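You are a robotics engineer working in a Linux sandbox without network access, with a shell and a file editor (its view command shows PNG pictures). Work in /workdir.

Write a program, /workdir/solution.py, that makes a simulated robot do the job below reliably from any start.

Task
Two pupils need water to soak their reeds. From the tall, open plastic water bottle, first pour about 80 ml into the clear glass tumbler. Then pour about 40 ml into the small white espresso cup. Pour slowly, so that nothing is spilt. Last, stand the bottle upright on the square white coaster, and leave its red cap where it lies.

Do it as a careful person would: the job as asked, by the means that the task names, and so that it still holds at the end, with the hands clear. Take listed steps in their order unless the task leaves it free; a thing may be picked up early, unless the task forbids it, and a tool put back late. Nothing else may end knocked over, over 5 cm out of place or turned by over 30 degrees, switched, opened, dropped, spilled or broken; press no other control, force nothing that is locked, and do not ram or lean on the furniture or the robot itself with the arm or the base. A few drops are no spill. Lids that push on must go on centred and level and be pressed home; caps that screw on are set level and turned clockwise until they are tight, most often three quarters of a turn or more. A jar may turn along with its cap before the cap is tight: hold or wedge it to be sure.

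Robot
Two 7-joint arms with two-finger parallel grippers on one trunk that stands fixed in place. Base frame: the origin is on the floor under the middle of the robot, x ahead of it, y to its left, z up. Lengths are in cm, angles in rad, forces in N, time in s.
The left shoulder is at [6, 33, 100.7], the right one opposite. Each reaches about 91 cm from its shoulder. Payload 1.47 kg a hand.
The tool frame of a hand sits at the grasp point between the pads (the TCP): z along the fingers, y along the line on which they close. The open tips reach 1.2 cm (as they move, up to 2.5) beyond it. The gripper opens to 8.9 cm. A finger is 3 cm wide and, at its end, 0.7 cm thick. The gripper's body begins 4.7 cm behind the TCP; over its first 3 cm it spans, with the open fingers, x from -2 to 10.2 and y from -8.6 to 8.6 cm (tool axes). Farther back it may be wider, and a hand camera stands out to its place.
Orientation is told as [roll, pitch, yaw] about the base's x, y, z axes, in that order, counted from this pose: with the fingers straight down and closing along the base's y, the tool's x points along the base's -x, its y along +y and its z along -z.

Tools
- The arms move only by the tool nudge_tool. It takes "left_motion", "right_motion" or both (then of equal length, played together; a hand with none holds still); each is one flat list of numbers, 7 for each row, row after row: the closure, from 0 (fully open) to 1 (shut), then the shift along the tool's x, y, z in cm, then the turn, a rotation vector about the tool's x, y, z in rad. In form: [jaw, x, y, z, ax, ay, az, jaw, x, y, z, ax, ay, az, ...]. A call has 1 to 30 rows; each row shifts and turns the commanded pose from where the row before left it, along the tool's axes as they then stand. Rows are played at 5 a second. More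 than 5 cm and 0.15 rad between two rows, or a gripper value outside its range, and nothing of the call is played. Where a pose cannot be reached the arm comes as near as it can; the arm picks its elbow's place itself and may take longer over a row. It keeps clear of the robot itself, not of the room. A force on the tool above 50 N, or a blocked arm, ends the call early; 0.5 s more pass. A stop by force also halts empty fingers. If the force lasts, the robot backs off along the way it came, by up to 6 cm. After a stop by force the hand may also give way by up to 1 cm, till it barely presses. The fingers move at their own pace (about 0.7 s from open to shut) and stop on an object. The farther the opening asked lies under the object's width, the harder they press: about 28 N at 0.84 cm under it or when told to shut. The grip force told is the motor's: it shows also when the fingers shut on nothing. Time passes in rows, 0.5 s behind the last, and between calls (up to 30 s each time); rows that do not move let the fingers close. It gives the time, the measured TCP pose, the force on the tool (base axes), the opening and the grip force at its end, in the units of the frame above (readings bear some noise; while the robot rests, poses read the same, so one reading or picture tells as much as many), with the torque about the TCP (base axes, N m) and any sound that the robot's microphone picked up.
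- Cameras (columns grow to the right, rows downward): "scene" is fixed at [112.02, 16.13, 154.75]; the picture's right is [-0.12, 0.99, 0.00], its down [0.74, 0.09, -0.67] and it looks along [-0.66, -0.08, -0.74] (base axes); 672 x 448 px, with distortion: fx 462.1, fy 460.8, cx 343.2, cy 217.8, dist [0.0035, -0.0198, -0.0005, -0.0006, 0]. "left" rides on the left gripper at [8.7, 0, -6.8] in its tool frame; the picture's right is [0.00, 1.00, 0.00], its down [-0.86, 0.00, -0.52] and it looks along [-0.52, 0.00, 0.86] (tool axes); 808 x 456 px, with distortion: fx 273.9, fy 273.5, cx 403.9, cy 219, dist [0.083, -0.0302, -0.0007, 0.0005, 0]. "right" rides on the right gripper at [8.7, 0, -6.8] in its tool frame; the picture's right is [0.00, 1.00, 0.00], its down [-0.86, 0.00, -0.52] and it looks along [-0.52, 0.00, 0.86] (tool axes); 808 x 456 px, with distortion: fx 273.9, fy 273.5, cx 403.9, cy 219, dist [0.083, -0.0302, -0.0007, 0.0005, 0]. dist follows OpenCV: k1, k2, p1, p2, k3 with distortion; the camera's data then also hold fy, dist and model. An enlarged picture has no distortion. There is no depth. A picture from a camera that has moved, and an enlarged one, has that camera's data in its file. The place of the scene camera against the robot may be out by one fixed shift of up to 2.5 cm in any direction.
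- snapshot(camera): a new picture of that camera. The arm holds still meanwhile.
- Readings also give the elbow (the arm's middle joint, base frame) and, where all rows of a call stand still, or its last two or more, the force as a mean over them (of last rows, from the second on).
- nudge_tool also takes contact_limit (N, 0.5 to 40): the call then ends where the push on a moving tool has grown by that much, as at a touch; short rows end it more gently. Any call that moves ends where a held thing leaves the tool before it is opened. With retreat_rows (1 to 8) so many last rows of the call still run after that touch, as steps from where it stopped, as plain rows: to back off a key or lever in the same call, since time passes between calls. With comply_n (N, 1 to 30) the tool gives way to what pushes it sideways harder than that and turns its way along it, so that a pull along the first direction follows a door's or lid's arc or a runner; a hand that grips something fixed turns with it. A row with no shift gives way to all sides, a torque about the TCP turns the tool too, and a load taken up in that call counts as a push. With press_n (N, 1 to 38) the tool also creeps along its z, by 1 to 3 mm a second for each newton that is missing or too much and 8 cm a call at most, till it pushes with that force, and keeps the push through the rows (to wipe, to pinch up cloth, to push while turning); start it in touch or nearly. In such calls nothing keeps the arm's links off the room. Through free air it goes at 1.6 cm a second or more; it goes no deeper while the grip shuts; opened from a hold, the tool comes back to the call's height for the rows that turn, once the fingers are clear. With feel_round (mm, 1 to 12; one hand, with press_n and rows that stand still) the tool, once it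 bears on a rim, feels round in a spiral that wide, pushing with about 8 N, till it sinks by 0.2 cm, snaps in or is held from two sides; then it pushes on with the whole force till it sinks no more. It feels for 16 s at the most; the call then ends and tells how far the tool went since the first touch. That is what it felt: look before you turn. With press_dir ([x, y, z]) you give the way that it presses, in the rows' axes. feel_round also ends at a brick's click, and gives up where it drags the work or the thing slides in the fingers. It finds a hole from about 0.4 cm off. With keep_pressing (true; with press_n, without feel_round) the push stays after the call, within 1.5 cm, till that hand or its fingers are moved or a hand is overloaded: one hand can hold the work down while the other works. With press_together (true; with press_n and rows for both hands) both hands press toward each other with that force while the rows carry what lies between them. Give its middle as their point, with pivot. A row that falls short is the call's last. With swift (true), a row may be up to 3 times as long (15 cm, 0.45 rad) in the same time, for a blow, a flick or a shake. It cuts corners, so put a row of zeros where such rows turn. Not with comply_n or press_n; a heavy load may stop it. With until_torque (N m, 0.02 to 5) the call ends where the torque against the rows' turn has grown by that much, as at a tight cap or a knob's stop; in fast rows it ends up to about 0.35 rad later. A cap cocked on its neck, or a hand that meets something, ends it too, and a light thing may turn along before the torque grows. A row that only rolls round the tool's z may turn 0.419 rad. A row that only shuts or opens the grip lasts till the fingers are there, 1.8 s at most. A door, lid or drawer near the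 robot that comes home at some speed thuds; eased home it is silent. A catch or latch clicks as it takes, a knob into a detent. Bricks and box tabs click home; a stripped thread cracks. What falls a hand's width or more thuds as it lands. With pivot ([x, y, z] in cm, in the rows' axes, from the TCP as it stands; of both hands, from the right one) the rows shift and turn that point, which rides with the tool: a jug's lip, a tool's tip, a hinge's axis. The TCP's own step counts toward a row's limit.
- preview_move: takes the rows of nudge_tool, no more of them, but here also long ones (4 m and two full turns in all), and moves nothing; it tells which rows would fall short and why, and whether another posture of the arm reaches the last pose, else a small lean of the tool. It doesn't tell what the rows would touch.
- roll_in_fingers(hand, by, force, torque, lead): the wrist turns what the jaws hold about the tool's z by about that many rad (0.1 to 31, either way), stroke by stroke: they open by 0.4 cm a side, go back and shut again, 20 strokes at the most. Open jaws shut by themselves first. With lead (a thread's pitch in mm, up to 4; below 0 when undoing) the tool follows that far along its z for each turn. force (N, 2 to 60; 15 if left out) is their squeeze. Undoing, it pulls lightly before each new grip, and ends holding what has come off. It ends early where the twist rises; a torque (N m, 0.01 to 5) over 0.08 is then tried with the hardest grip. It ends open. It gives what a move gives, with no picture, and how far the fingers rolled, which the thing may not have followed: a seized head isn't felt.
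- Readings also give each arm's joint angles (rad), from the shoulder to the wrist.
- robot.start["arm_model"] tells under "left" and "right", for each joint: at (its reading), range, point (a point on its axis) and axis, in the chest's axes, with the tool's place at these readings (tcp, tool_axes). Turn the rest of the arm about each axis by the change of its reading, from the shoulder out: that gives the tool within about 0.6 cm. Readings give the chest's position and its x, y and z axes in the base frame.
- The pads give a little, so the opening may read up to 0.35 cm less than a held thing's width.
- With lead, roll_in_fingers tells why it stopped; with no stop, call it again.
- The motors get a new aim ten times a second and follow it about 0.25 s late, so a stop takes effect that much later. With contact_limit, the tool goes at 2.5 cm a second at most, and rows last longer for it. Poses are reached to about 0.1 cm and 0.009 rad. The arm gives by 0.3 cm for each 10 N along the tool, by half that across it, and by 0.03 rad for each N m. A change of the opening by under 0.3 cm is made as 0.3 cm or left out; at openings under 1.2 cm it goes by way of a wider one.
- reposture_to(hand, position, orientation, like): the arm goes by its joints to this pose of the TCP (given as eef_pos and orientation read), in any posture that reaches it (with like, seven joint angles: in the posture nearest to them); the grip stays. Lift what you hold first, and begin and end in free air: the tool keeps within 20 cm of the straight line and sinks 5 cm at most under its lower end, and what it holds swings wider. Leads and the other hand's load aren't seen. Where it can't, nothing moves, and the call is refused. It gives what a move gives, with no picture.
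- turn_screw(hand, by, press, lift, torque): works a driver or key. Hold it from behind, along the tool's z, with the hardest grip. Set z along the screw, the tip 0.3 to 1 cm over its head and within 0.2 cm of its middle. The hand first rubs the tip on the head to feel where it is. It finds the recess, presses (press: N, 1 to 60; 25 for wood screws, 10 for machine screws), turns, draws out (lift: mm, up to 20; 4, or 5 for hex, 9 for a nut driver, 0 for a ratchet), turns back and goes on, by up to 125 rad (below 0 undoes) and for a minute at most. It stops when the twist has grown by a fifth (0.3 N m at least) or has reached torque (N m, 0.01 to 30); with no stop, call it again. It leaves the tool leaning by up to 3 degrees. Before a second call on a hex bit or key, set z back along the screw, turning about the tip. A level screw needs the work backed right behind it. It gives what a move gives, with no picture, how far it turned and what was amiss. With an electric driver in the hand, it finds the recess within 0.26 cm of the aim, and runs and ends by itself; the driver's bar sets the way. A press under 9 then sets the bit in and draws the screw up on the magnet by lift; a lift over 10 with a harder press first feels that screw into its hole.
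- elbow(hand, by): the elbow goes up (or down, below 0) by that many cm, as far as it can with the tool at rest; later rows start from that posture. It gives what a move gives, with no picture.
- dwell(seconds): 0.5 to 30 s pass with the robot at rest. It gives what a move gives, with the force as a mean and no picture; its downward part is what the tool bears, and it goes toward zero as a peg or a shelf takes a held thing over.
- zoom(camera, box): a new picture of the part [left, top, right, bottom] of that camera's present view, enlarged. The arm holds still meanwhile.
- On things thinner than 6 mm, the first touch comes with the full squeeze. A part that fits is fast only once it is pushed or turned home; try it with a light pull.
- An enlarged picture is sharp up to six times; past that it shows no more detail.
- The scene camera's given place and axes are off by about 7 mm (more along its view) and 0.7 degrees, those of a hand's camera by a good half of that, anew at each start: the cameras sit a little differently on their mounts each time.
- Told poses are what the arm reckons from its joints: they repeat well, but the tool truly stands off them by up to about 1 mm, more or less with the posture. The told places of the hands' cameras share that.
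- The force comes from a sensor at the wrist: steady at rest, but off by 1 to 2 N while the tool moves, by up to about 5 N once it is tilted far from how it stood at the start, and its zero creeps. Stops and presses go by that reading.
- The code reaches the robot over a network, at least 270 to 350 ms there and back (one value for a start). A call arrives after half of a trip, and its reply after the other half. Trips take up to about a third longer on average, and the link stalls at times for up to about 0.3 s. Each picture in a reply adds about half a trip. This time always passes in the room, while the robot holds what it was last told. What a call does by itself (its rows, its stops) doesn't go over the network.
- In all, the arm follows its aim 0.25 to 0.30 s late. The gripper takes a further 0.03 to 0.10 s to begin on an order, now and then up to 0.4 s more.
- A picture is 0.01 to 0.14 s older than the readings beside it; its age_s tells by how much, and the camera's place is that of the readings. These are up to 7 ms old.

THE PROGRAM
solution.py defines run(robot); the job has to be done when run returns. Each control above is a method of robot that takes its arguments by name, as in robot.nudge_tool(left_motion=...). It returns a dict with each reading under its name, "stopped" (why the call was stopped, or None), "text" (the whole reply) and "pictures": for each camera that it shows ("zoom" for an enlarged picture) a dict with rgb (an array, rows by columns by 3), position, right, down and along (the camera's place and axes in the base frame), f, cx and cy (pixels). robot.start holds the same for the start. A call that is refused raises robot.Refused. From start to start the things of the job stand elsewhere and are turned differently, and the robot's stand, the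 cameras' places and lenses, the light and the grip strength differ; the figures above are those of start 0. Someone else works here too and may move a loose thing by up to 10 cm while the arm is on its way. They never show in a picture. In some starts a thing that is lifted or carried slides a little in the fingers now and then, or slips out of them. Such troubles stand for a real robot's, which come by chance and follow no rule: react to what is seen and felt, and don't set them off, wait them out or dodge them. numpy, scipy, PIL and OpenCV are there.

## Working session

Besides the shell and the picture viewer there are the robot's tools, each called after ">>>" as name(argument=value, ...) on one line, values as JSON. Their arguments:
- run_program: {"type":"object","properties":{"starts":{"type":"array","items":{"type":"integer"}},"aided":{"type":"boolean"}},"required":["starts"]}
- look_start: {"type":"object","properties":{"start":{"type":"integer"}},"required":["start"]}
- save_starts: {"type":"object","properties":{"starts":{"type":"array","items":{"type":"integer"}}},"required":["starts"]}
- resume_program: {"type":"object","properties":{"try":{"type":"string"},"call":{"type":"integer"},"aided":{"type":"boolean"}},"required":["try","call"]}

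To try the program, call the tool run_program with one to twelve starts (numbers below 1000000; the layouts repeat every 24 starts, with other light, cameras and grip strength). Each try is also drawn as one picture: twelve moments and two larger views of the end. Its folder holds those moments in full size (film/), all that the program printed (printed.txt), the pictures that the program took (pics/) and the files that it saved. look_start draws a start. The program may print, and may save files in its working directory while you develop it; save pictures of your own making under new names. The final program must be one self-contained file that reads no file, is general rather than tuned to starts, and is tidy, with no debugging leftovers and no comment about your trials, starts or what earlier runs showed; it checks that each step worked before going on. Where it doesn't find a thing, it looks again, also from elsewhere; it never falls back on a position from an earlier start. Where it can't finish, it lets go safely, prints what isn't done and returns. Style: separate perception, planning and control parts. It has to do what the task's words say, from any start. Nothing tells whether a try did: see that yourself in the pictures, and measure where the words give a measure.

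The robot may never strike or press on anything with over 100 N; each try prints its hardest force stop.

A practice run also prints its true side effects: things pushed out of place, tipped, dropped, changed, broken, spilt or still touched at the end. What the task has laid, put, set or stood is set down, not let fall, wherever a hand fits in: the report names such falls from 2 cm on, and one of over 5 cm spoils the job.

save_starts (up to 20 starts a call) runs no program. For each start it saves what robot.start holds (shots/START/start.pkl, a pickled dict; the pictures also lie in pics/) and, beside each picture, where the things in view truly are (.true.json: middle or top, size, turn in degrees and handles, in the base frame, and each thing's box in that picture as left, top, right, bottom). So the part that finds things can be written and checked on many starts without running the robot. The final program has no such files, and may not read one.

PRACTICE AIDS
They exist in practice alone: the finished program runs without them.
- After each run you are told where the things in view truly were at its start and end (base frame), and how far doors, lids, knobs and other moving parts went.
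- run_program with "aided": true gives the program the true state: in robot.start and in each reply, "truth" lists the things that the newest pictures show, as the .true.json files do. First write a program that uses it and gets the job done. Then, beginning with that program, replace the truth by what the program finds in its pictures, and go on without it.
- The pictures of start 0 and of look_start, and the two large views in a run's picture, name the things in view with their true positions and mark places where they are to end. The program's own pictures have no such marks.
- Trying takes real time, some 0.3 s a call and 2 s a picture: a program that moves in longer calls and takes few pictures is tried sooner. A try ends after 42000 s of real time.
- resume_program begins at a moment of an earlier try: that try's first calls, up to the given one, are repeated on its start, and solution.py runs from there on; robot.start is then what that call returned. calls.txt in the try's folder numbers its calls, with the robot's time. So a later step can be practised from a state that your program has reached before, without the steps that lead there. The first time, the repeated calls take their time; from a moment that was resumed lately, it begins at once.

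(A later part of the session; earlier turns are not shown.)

```bash
cd /workdir && cat dev/src/c_plan.py dev/src/e_hand.py
```

```text
# ======================================================================================
# Planning: the arm and its room
# ======================================================================================

GRIP_HEIGHT, GRIP_PITCH = 11.5, 15 * DEG
OPEN_WIDTH, HOLD_WIDTH = 8.3, 5.5
GRIP_ON_BOTTLE = Pose(GRIP_HEIGHT * UP, pointing(0.0, GRIP_PITCH))
MARGIN = 1.5


class Arm:
    """Kinematics of one arm; like the robot, it follows a path with the least joint motion."""
    LONGEST_STRETCH = 63.8      # from the shoulder to the wrist

    def __init__(self, start, side):
        model = start["arm_model"][side]
        chest = Pose(np.array(start["chest position"]), np.array(start["chest axes"]).T)
        self.home = np.array(model["at"])
        self.low, self.high = np.array(model["range"]).T + [[0.06], [-0.06]]
        self.points = chest.apply(np.array(model["point"]))
        self.axes = unit(np.array(model["axis"]) @ chest.R.T)
        self.tool = chest @ Pose(np.array(model["tcp"]), np.array(model["tool_axes"]).T)
        self.shoulder = self.points[0]

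    def forward(self, joints):
        link, points, axes = Pose(np.zeros(3), np.eye(3)), [], []
        for point, axis, angle in zip(self.points, self.axes, joints - self.home):
            points.append(link.apply(point))
            axes.append(link.R @ axis)
            R = turn(axis * angle)
            link = link @ Pose(point - R @ point, R)
        return link @ self.tool, np.array(points), np.array(axes)

    def solve(self, pose, joints):
        """Joint angles near the given ones that reach the pose, or None."""
        for _ in range(40):
            tool, points, axes = self.forward(joints)
            error = np.r_[(pose.p - tool.p) / 25, turn_vector(pose.R @ tool.R.T)]
            if np.linalg.norm(error) < 3e-3:
                stretch = np.linalg.norm(points[4] - self.shoulder)
                return joints if stretch < self.LONGEST_STRETCH else None
            J = np.vstack([np.cross(axes, tool.p - points).T / 25, axes.T])
            step = J.T @ np.linalg.solve(J @ J.T + 2e-3 * np.eye(6), error)
            joints = np.clip(joints + step * min(1, 0.4 / np.abs(step).max()), self.low, self.high)
        return None

    def trace(self, path, joints):
        """Poses and joint angles all along a path, or None if some of it is out of reach."""
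        states = [(self.forward(joints)[0], joints)]
        for goal in path:
            first = states[-1][0]
            count = int(first.steps_to(goal, 2.5, 0.15)) + 1
            for k in range(1, count + 1):
                pose = first.toward(goal, k / count)
                joints = self.solve(pose, joints)
                if joints is None:
                    return None
                states.append((pose, joints))
        return states

    def strain(self, joints):
        """Zero in an easy posture; grows toward full stretch and the joints' limits."""
        stretch = np.linalg.norm(self.forward(joints)[1][4] - self.shoulder)
        slack = np.minimum(joints - self.low, self.high - joints).min()
        return max(0, stretch - self.LONGEST_STRETCH + 3) / 3 + max(0, 0.2 - slack) / 0.2

    def wrist_balls(self, joints):
        _, points, axes = self.forward(joints)
        wrist, aside = points[4], axes[5]
        back = axes[4] * np.sign(axes[4] @ (points[3] - wrist))
        centres = [wrist, wrist - 2 * aside, wrist + 6.5 * aside,
                   wrist + 6.5 * aside + 7 * back, wrist + 2 * aside + 14 * back, wrist + 22 * back]
        return np.column_stack([centres, np.full(len(centres), 5.0)])


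def hand_balls(opening):
    """Balls (x, y, z, radius) that cover the gripper and its camera, in the tool frame."""
    pad = opening / 2
    half = [(x, pad + out, z, r) for x in (-0.8, 0.8)
            for out, z, r in ((0.2, 1.5, 0.9), (0.5, 0, 1.0), (0.6, -1.4, 1.1), (0.8, -2.8, 1.2))]
    half += [(0, pad + 1.3, -4.5, 1.8), (0, pad / 2 + 4.6, -7.2, 1.9), (0, 4.8, -9.5, 2.3),
             (0, 2.2, -8.5, 3.4), (0, 1.5, -12, 4.2)]
    middle = [(-3.8, 0, -10.5, 2.6), (0, 0, -16, 5.0), (0, 0, -21, 4.6), (0, 0, -26, 4.6),
              (9.3, 0, -7.8, 2.3)]
    return np.vstack([half, np.array(half) * [1, -1, 1, 1], middle])


def bottle_balls():
    body = [(0, 0, z, 3.1) for z in np.linspace(3.1, 13.3, 9)]
    neck = [(0, 0, z, r) for z, r in ((15, 2.65), (16.5, 2.15), (18, 1.65), (19.6, 1.65), (21, 1.35))]
    heel = np.column_stack([circle(2.5, 0.6, all_round(16)), np.full(16, 0.6)])
    return np.vstack([body, neck, heel])


def placed(balls, pose):
    return np.column_stack([pose.apply(balls[:, :3]), balls[:, 3]])


def loaded_hand_balls(held):
    return np.vstack([hand_balls(HOLD_WIDTH), placed(bottle_balls(), held)])


def columns_of(desk, names):
    """Upright cylinders (x, y, radius, top) that hold the named things."""
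    columns = [(*desk.places[n], SHAPES[n].radius, desk.z + SHAPES[n].top) for n in names]
    if "cup" in names:
        columns.append((*desk.places["cup"], CUP_HANDLE_REACH, desk.z + CUP_HANDLE_TOP))
    return np.array(columns).reshape(-1, 4)


def obstacles(desk, names=("tumbler", "cup")):
    return np.vstack([columns_of(desk, names), desk.clutter, (0, 0, 1e3, desk.z + LOW_CLUTTER)])


def gaps(balls, columns):
    """How far each ball's centre is beside, and over, each column."""
    beside = np.linalg.norm(balls[:, None, :2] - columns[:, :2], axis=-1) - columns[:, 2]
    return np.maximum(beside, 0), balls[:, 2:3] - columns[:, 3]


def clearance(balls, columns):
    beside, over = gaps(balls, columns)
    return (np.hypot(beside, np.maximum(over, 0)) - balls[:, 3:]).min()


def lift_needed(balls, columns, margin):
    beside, over = gaps(balls, columns)
    room = (balls[:, 3:] + margin) ** 2 - beside ** 2
    return np.max(np.sqrt(np.abs(room)) - over, where=room > 0, initial=0.0)


def least_clearance(arm, states, balls, columns):
    return min(clearance(np.vstack([placed(balls, pose), arm.wrist_balls(joints)]), columns)
               for pose, joints in states)


def raised(pose, desk):
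    """The same pose at the height at which a held bottle clears everything on the desk."""
    return Pose(at_height(pose.p, obstacles(desk)[:, 3].max() + 3.0 + GRIP_HEIGHT), pose.R)


def viewing_pose(eye, target):
    sight = np.subtract(target, eye)
    dip = np.arctan2(-sight[2], np.hypot(*sight[:2]))
    R = pointing(azimuth_of(sight), dip - CAMERA_DIP + 12 * DEG)
    return Pose(eye - R @ CAMERA_IN_TOOL, R)


# ======================================================================================
# Planning: taking the bottle and setting it down
# ======================================================================================


def upright(foot, azimuth):
    return Pose(foot, turn(azimuth * UP))


def backed_off(grip, distance):
    """A pose on the way to a grip: straight behind it at first, then curving upward."""
    return grip.shifted(-distance * grip.R[:, 2] + 0.1 * max(0, distance - 6) ** 2 * UP)


def choose_side(arm, joints, desk, foot, route):
    """The azimuth from which the open hand has most room round a bottle that stands at `foot`.

    `route` gives the path of the hand for a grip pose.
    """
    straight = azimuth_of(foot - arm.shoulder)
    balls, columns, options = hand_balls(OPEN_WIDTH), obstacles(desk), []
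    for swing in np.arange(-56, 41, 8) * DEG:
        states = arm.trace(route(upright(foot, straight + swing) @ GRIP_ON_BOTTLE), joints)
        if states is None:
            continue
        room = least_clearance(arm, states, balls, columns[:-1])
        strain = max(arm.strain(q) for _, q in states[len(states) // 2:])
        options.append((min(room, 2.5) - 0.7 * strain - 0.6 * abs(swing), room, straight + swing))
    if not options or max(options)[1] < -0.5:
        raise Failure("the hand has no free way there")
    return max(options)[2]


# ======================================================================================
# Planning: where to hold the bottle for a pour
# ======================================================================================

RIM_GAP = 0.7           # between the bottle's neck and the rim that it pours over
LIP_SETBACK = {"tumbler": 1.3, "cup": 0.9}      # the stream arcs forward from the lip


@dataclass
class Stance:
    """A way to hold the bottle over a vessel: the tool pose for every tilt of the bottle."""
    lip: np.ndarray     # where the lip would be without any lift
    azimuth: float      # the way that the mouth points
    spin: float         # of the hand round the bottle's axis; at 0 it would be on top
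    held: Pose
    tilts: tuple = (0.0,)
    lifts: tuple = (0.0,)

    def lift(self, tilt):
        return np.interp(tilt, self.tilts, self.lifts)

    def pose(self, tilt):
        lean = turn(self.azimuth * UP) @ turn([0, tilt, 0])
        foot = self.lip + self.lift(tilt) * UP - lean @ [MOUTH_RADIUS, 0, MOUTH_HEIGHT]
        return Pose(foot, lean @ turn(self.spin * UP)) @ self.held.inverse()

    def way_in(self, tilt, desk):
        """Upright on high, tilted on high, and lower down with the vessel in full view."""
        sight = self.pose(tilt).shifted(max(1.0, 11.0 - self.lift(tilt)) * UP + 1.5 * heading(self.azimuth))
        high = Pose(at_height(sight.p, max(sight.p[2], raised(sight, desk).p[2])), sight.R)
        return [Pose(high.p, self.pose(0.0).R), high, sight]


def with_lifts(stance, desk, name, tilts, wrists=None):
    """The stance with the lip, at each tilt, as low as the room round the vessel allows."""
    flat = replace(stance, tilts=(0.0,), lifts=(0.0,))
    own = columns_of(desk, [name])
    others = obstacles(desk, [n for n, _ in SERVINGS if n != name])
    balls, lifts = loaded_hand_balls(stance.held), []
    for k, tilt in enumerate(tilts):
        body = placed(balls if wrists is None else np.vstack([balls, wrists[k]]), flat.pose(tilt))
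        lifts.append(max(lift_needed(body, own, RIM_GAP), lift_needed(body, others[:-1], MARGIN),
                         lift_needed(body, others[-1:], 0.3)))
    return replace(stance, tilts=tuple(tilts), lifts=tuple(lifts))


def fit_stance(arm, joints, desk, name, stance, tilts, from_afar):
    """Fit a stance to the vessel and the whole arm. Gives it and its strain, or None."""
    lip = desk.point(name, SHAPES[name].top) - LIP_SETBACK[name] * heading(stance.azimuth)
    stance = with_lifts(replace(stance, lip=lip), desk, name, tilts)
    if from_afar:
        states = arm.trace(stance.way_in(tilts[0], desk), joints)
        if states is None:
            return None
        joints = states[-1][1]
    wrists, strain = [], 0.0
    for tilt in tilts:
        states = arm.trace([stance.pose(tilt)], joints)
        if states is None:
            return None
        pose, joints = states[-1]
        wrists.append(placed(arm.wrist_balls(joints), pose.inverse()))
        strain = max(strain, arm.strain(joints))
    return with_lifts(stance, desk, name, tilts, wrists), strain


def choose_stance(arm, joints, desk, name, held, tilts, first_flow):
    """The stance in easy reach in which the water has the shortest fall."""
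    straight = azimuth_of(desk.point(name) - arm.shoulder)
    options = []
    for side in (1, -1):
        for swing in np.arange(-50, 51, 12.5) * DEG:
            for spin in (50 * DEG, 62 * DEG):
                draft = Stance(np.zeros(3), straight - side * (85 * DEG + swing), side * spin, held)
                fit = fit_stance(arm, joints, desk, name, draft, tilts, True)
                if fit is not None:
                    cost = fit[0].lift(first_flow) + fit[1] + 0.6 * abs(swing) + 0.5 * (side < 0)
                    options.append((cost, fit[0]))
    if not options:
        raise Failure(f"the {name} is out of reach")
    return min(options, key=lambda option: option[0])[1]


# ======================================================================================
# Control: one hand
# ======================================================================================


class Hand:
    """Moves one hand along paths given in the base frame, and keeps its latest readings."""
    ROW_TIME, MOST_ROWS = 0.2, 30
    CLOSURES, WIDTHS = (1.0, 0.3, 0.0), (0.0, 6.2, 8.88)

    def __init__(self, robot, side):
        self.robot, self.side = robot, side
        self.arm = Arm(robot.start, side)
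        self.reply = robot.start
        self.aim = self.pose        # rows count from the commanded pose, not the measured one
        self.closure = 0.0

    def reading(self, name):
        return np.array(self.reply[f"{self.side}_{name}"], float)

    @property
    def pose(self):
        R = Rotation.from_euler("xyz", self.reading("orientation")).as_matrix() @ FINGERS_DOWN
        return Pose(self.reading("eef_pos"), R)

    @property
    def joints(self):
        return self.reading("joint angles")

    def play(self, poses, **options):
        """One call, with a row for each pose. Gives the reason if it was stopped."""
        rows, last = [], self.aim
        for pose in poses:
            step = last.inverse() @ pose
            rows += [float(v) for v in (self.closure, *step.p, *turn_vector(step.R))]
            last = pose
        self.reply = self.robot.nudge_tool(**{f"{self.side}_motion": rows}, **options)
        strayed = self.reply["stopped"] or last.steps_to(self.pose, 0.5, 0.03) > 1
        self.aim = self.pose if strayed else last.toward(self.pose, 0.3)
        return self.reply["stopped"]

    def follow(self, path, speed=9.0, turn_speed=0.35):
        """Go through the poses, easing in and out so that the water stays calm."""
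        keys = [self.aim, *path]
        spans = [max(a.steps_to(b, speed, turn_speed), 1e-6) for a, b in zip(keys, path)]
        times = np.r_[0, np.cumsum(spans)]
        calls = int(times[-1] / self.ROW_TIME / (self.MOST_ROWS - 3)) + 1
        rows = int(times[-1] / self.ROW_TIME / calls) + 3
        eased = (1 - np.cos(np.pi * np.arange(1, rows + 1) / rows)) / 2
        for call in range(calls):
            spots = np.interp((call + eased) / calls * times[-1], times, np.arange(len(keys)))
            legs = np.minimum(spots.astype(int), len(path) - 1)
            stopped = self.play([keys[k].toward(keys[k + 1], s - k) for k, s in zip(legs, spots)])
            if stopped:
                raise Failure(f"the {self.side} arm was stopped: {stopped}")
        if self.pose.steps_to(path[-1], 0.8, 0.04) > 1:
            raise Failure(f"the {self.side} arm fell short of its aim")

    def open_to(self, width):
        self.closure = np.interp(width, self.WIDTHS, self.CLOSURES)
        self.play([self.aim])

    def reposture(self, pose, like):
        orientation = Rotation.from_matrix(pose.R @ FINGERS_DOWN.T).as_euler("xyz")
        self.reply = self.robot.reposture_to(hand=self.side, position=pose.p.tolist(),
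                                             orientation=orientation.tolist(), like=like.tolist())
        self.aim = self.pose
```

```bash
cd /workdir && cat dev/gather.py dev/common.py dev/truth.py dev/mont.py dev/t10.py dev/t3.py
```

```text
import pickle,time
def true_desk(T):
    d=Desk(75.0,{'bottle':np.array(T['water bottle']['centre'][:2]),'tumbler':np.array(T['tumbler']['centre'][:2]),'coaster':np.array(T['coaster']['centre'][:2])})
    c=T['espresso cup']; d.places['cup']=np.array(c['centre'][:2])-1.2*heading(c['yaw']*DEG)[:2]
    if 'cork phone stand' in T:
        s=T['cork phone stand']; u=heading(s['yaw']*DEG)[:2]; v=heading(s['yaw']*DEG+np.pi/2)[:2]
        d.clutter=np.array([[*(s['centre'][:2]+a*u+b*v),0.5,75+np.interp(b,[-2,0,4,4.1],[3,13.2,13.2,2])] for a in np.linspace(-3.3,3.3,8) for b in range(-5,6)])
    return d
def run(robot):
    np.set_printoptions(precision=2,suppress=True,linewidth=150)
    L,Rt=Hand(robot,'left'),Hand(robot,'right'); arm=L.arm
    T={t['name']:t for t in robot.start['truth']}; pics={}; t0=time.time()
    for c,p in robot.start['pictures'].items(): pics['start_'+c]=dict(p,truth=dict(T),tool=tuple(L.pose))
    def keep(r,name,c):
        for t in r['truth']:
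            o=T.get(t['name'])
            if o and np.linalg.norm(np.subtract(o['centre'],t['centre']))>0.4 and (t['name']!='water bottle' or L.closure<0.2): print('MOVED',t['name'],o['centre'],t['centre'],'seen at',name,L.reply['time_s'],L.pose.p)
            T[t['name']]=t
        pics[name]=dict(r['pictures'][c],truth=dict(T),tool=tuple(L.pose))
        if L.closure>0.2 and c=='left': print(name,'in hand',L.pose.inverse().apply(np.array(T['water bottle']['centre'])),T['water bottle']['tilt'],L.reading('opening'),L.reading('gripper_force'),L.reply['time_s'],round(time.time()-t0))
    def snap(name,c='left'): keep(robot.snapshot(camera=c),name,c)
    def zoom(name,box,c='left'): keep(robot.zoom(camera=c,box=box),name,'zoom')
    def weigh(n): print(n,robot.dwell(seconds=1.5)['left_mean force'])
    try:
        Rt.follow([Pose(np.array([36,-36,120.]),turn(25*DEG*UP)@FINGERS_DOWN)],15)
        views=[viewing_pose(np.array(e,float),t) for e,t in (([42,14,119],[60,0,77]),([55,-7,119],[76,8,77]),([70,27,118],[72,3,77]),([54,24,116],[72,8,77]))]
        q=arm.solve(views[0],np.array([0.5,0,0,1.8,0,0.2,0.]))
        L.follow([Pose(at_height(L.pose.p,118),L.pose.R)],15)
        L.reposture(views[0].shifted(6*UP),q); print(q,L.joints)
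        for i,v in enumerate(views):
            L.follow([v],15,0.45); snap('v%d'%i)
        snap('watch','right')
        desk=true_desk(T)
        az=choose_side(arm,L.joints,desk,desk.point('bottle'),lambda g:[backed_off(g,d) for d in (17,14,11,8,6,0)])
        L.open_to(OPEN_WIDTH)
        for d in (17,14,10,6,3,0):
            desk=true_desk(T); g=upright(desk.point('bottle'),az)@GRIP_ON_BOTTLE
            L.follow([backed_off(g,d)]); snap('a%d'%d)
        BOX=[254,240,554,409]
        zoom('lev_stand',BOX); weigh('empty')
        for w in (6.6,6.1,5.6,5.1): L.open_to(w)
        held=L.pose.inverse()@upright(desk.point('bottle'),az); snap('closed')
        L.follow([g.shifted(2*UP)],3); snap('lifted'); weigh('full')
        L.follow([raised(g,desk)]); snap('high'); zoom('lev_high',BOX)
        for name,on in (('tumbler',78),('cup',82)):
            desk=true_desk(T)
            tl=np.linspace(64,on+9,8)*DEG
            sc=choose_stance(arm,L.joints,desk,name,held,tl,(on+1.5)*DEG)
            way=sc.way_in(tl[0],desk); print(name,sc.azimuth/DEG,sc.spin/DEG,arm.trace(way,L.joints)[-1][1])
            L.follow(way[:1]); snap(name+'_up'); zoom('lev_'+name,BOX)
            L.follow(way[1:2]); snap(name+'_high')
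            L.follow(way[2:]); snap(name+'_sight'); print(L.joints)
            desk=true_desk(T); sc=fit_stance(arm,L.joints,desk,name,sc,tl,False)[0]
            L.follow([sc.pose(tl[0])]); snap(name+'_pre'); snap(name+'_watch','right')
            L.follow(way[1::-1])
        desk=true_desk(T)
        az=choose_side(arm,L.joints,desk,desk.point('coaster',0.3),lambda g:[raised(g,desk),g,backed_off(g,6),raised(backed_off(g,8),desk)])
        g=upright(desk.point('coaster',0.3),az)@held.inverse()
        L.follow([raised(g,desk)]); snap('over'); snap('over_watch','right')
        desk=true_desk(T); g=upright(desk.point('coaster',0.3),az)@held.inverse()
        L.follow([raised(g,desk),g.shifted(1.5*UP)]); snap('low'); snap('low_watch','right');weigh('low')
        print(L.play([g.shifted(h*UP) for h in np.arange(1.4,-0.8,-0.1)],contact_limit=3),L.pose.p-g.p,L.reading('contact_force'));weigh('down')
        for w in (5.8,6.4,OPEN_WIDTH): L.open_to(w)
        snap('open')
        L.follow([backed_off(g,6),backed_off(g,8)],5);L.follow([raised(backed_off(g,8),desk)]); snap('end')
    except Failure as e: print('FAIL',e, L.reply['text'])
    finally:
        for n,p in pics.items(): cv2.imwrite('my_'+n+'.png',p.pop('rgb')[...,::-1])
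        pickle.dump(pics,open('cams.pkl','wb')); print('real',time.time()-t0); print(' '*3000)
import pickle,time,glob,sys,os,json
exec(''.join(open(f).read() for f in sorted(glob.glob('/workdir/dev/src/*.py'))))
from mont import mont
np.set_printoptions(precision=2,suppress=True,linewidth=170)
def cams(R): return pickle.load(open(f'/workdir/runs/{R}/cams.pkl','rb'))
def pic(R,n):
    c=dict(cams(R)[n]); c['rgb']=cv2.imread(f'/workdir/runs/{R}/my_{n}.png')[...,::-1]; return c
def true_xy(T,name):
    t=T[{'bottle':'water bottle','cup':'espresso cup'}.get(name,name)]
    p=np.array(t['centre'][:2])
    return p-1.2*heading(t['yaw']*DEG)[:2] if name=='cup' else p
import json,pickle,glob,os,numpy as np
def truth(s):
    T={}
    for c in ('scene','left','right'):
        for t in json.load(open(f'/workdir/shots/{s}/pics/000_{c}.true.json'))['things']:
            T[t['name']]=t
    return T
def start(s): return pickle.load(open(f'/workdir/shots/{s}/start.pkl','rb'))
if __name__=='__main__':
  for s in sorted(int(x) for x in os.listdir('/workdir/shots')):
    T=truth(s); d=start(s)
    print(s,d['left_eef_pos'],d['right_eef_pos'],d['left_orientation'],d['chest position'],d['pictures']['scene']['position'],d['pictures']['scene']['f'],d['pictures']['left']['f'],d['pictures']['left']['rgb'].shape)
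    for n,t in T.items(): print('    ',n,t['centre'],t['size'],t['yaw'],t['foot_top_z'])
import sys,cv2,numpy as np
def mont(files,out,cols=2,scale=1.0,labels=None):
    ims=[cv2.imread(f) if isinstance(f,str) else f for f in files]
    ims=[cv2.resize(i,None,fx=scale,fy=scale,interpolation=cv2.INTER_AREA if scale<1 else cv2.INTER_CUBIC) for i in ims]
    h=max(i.shape[0] for i in ims);w=max(i.shape[1] for i in ims)
    rows=(len(ims)+cols-1)//cols
    M=np.zeros((rows*h,cols*w,3),np.uint8)
    for k,i in enumerate(ims):
        M[k//cols*h:k//cols*h+i.shape[0],k%cols*w:k%cols*w+i.shape[1]]=i
        lab=labels[k] if labels else (files[k] if isinstance(files[k],str) else '')
        cv2.putText(M,lab[-40:],(k%cols*w+3,k//cols*h+14),0,0.45,(0,255,255),1)
    cv2.imwrite(out,M)
if __name__=='__main__':
    mont(sys.argv[4:],sys.argv[1],int(sys.argv[2]),float(sys.argv[3]))
from common import *
def calib(R,names,verbose=False):
    S=[]
    for n in names:
        c=pic(R,n); v=View(c,blockers=placed(hand_balls(8.8),Pose(*c['tool'])))
        for name in SHAPES:
            P=at_height(true_xy(c['truth'],name),75+SHAPES[name].mark)
            p,q=spot_thing(v,name,P,2.5)
            if q>1: S.append((n,sighting(v,name,p)))
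    T=c['truth']; m,d=adjust([s for _,s in S],Desk(74.5,{n:true_xy(T,n)+0.3 for n in SHAPES}))
    print(R,len(S),m.p,turn_vector(m.R)/DEG,round(d.z,2),{n:d.places[n]-true_xy(T,n) for n in SHAPES})
    if verbose:
        for n,s in S: print('  ',n,s.name,np.cross(s.ray,(s.told@m).inverse().apply(d.point(s.name,SHAPES[s.name].mark))),end='')
        print()
    return m,d
if __name__=='__main__':
  for R in ('005_start1','005_start2'):
    calib(R,'v0 v1 v2 v3'.split());calib(R,'start_left v0 v1 v2 v3'.split());calib(R,'start_left v0 v1 v2 v3 a17 a14 a10 a6'.split(),True)
import numpy as np
Z=np.array([0.1,0.7,13.5,14.5,15.5,19,21.3]);Rr=np.array([2.6,3.0,3.0,2.85,2.55,1.28,1.28])
z=np.linspace(0.1,21.3,600);r=np.interp(z,Z,Rr)
def V(th,head=0):
    t=np.radians(th); x0=(Rr[-1]-((21.3-z)*np.cos(t)+head)/np.sin(t))/r; x0=np.clip(x0,-1,1)
    return np.trapezoid(r*r*(np.arccos(x0)-x0*np.sqrt(1-x0*x0)),z)
for th in (1,50,60,65,70,74,76,78,80,82,84,85,86,87,88,90,92,94,96): print(th,[round(V(th,h)) for h in (0,0.2,0.4,0.6)])
print([ (h,round(np.trapezoid(np.pi*r[z<h]**2,z[z<h]))) for h in (8,9,9.3,10,11,12)])
```

```bash
cd /workdir/dev && python mont.py m1.png 2 1.0 ../runs/005_start1/my_{a0,closed,lev_stand,lev_high}.png ../runs/005_start2/my_{a0,closed,lev_stand,lev_high}.png; python truth.py | head -40
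```

```text
0 [35.07, 17.44, 115.79] [37.4, -11.77, 117.29] [0.0, 0.0, 0.0] [-0.01, 0.01, 100.71] [112.02  16.13 154.75] 462.1 273.9 (456, 808, 3)
     water bottle [64.2, 3.0, 85.6] [6.2, 6.2, 21.3] 117.0 [75.0, 96.3]
     tumbler [85.3, 23.5, 79.9] [8.0, 7.8, 9.2] 139.0 [75.3, 84.5]
     espresso cup [68.3, 16.8, 78.1] [8.4, 6.0, 5.6] 133.0 [75.3, 80.9]
     coaster [46.7, 0.7, 75.1] [8.5, 10.0, 0.3] 57.0 [75.0, 75.3]
     cork phone stand [53.7, -9.2, 81.6] [7.5, 11.0, 13.2] 60.0 [75.0, 88.2]
     glasses case [55.5, 11.0, 76.8] [15.0, 6.0, 3.6] 53.0 [75.0, 78.6]
1 [33.26, 20.54, 118.57] [37.66, -10.71, 107.64] [0.0, 0.0, -0.002] [-0.01, 0.02, 100.71] [ 71.14  57.94 160.77] 552.4 273.9 (456, 808, 3)
     water bottle [64.3, -3.8, 85.6] [6.2, 6.2, 21.3] -166.0 [75.0, 96.3]
     tumbler [77.1, 10.8, 79.9] [8.0, 7.8, 9.2] 119.0 [75.3, 84.5]
     espresso cup [86.0, 21.0, 78.1] [8.4, 6.0, 5.6] 101.0 [75.3, 80.9]
     coaster [50.2, -2.8, 75.1] [8.5, 10.0, 0.3] 57.0 [75.0, 75.3]
     cork phone stand [57.3, -12.7, 81.6] [7.5, 11.0, 13.2] 60.0 [75.0, 88.2]
     glasses case [59.0, 7.4, 76.8] [15.0, 6.0, 3.6] 53.0 [75.0, 78.6]
     computer mouse [70.0, -14.1, 76.8] [6.0, 10.2, 3.6] 145.0 [75.0, 78.6]
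2 [35.08, 17.41, 112.79] [36.76, -13.48, 113.99] [0.0, 0.002, 0.002] [0.01, 0.02, 100.7] [103.9  -28.41 154.69] 528.9 273.9 (456, 808, 3)
     water bottle [74.6, -1.5, 85.6] [6.2, 6.2, 21.3] 18.0 [75.0, 96.3]
     tumbler [85.3, 5.9, 79.9] [8.0, 7.8, 9.2] 14.0 [75.3, 84.5]
     espresso cup [85.8, 22.4, 78.1] [8.4, 6.0, 5.6] 83.0 [75.3, 80.9]
     coaster [50.1, -8.1, 75.1] [8.5, 10.0, 0.3] 51.0 [75.0, 75.3]
     cork phone stand [64.3, -12.7, 81.6] [7.5, 11.0, 13.2] 60.0 [75.0, 88.2]
3 [34.56, 18.42, 116.77] [37.79, -10.22, 116.2] [0.0, 0.0, 0.0] [-0.0, -0.0, 100.7] [100.39  32.   156.78] 439.4 273.9 (456, 808, 3)
     water bottle [64.4, -1.1, 85.6] [6.2, 6.2, 21.3] 7.0 [75.0, 96.3]
     tumbler [81.5, 20.3, 79.9] [8.0, 7.8, 9.2] -57.0 [75.3, 84.5]
     espresso cup [70.2, 16.5, 78.1] [8.4, 6.0, 5.6] -45.0 [75.3, 80.9]
     coaster [50.2, -2.8, 75.1] [8.5, 10.0, 0.3] 57.0 [75.0, 75.3]
     cork phone stand [57.3, -12.7, 81.6] [7.5, 11.0, 13.2] 60.0 [75.0, 88.2]
4 [35.13, 17.29, 110.61] [37.25, -12.01, 111.98] [0.0, 0.0, -0.001] [0.0, 0.0, 100.69] [ 86.36 -48.65 149.78] 549.9 273.9 (456, 808, 3)
     water bottle [69.9, 1.8, 85.6] [6.2, 6.2, 21.3] 135.0 [75.0, 96.3]
     tumbler [90.9, 20.3, 79.9] [8.0, 7.8, 9.2] 132.0 [75.3, 84.5]
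     espresso cup [81.1, 12.5, 78.1] [8.4, 6.0, 5.6] 169.0 [75.3, 80.9]
     coaster [47.4, -4.1, 75.1] [8.5, 10.0, 0.3] -45.0 [75.0, 75.3]
     cork phone stand [60.8, -9.2, 81.6] [7.5, 11.0, 13.2] 60.0 [75.0, 88.2]
     glasses case [62.6, 10.9, 76.8] [15.0, 6.0, 3.6] 53.0 [75.0, 78.6]
5 [38.91, 25.01, 109.91] [38.03, -9.17, 116.1] [0.0, 0.0, -0.002] [0.0, -0.01, 100.7] [111.61  32.84 154.55] 416.7 273.9 (456, 808, 3)
     water bottle [66.0, -3.3, 85.6] [6.2, 6.2, 21.3] -21.0 [75.0, 96.3]
     tumbler [72.7, 17.4, 79.9] [8.0, 7.8, 9.2] 77.0 [75.3, 84.5]
     espresso cup [90.2, 19.4, 78.1] [8.4, 6.0, 5.6] -153.0 [75.3, 80.9]
     coaster [50.2, -2.8, 75.1] [8.5, 10.0, 0.3] 57.0 [75.0, 75.3]
     cork phone stand [57.3, -12.7, 81.6] [7.5, 11.0, 13.2] 60.0 [75.0, 88.2]
```

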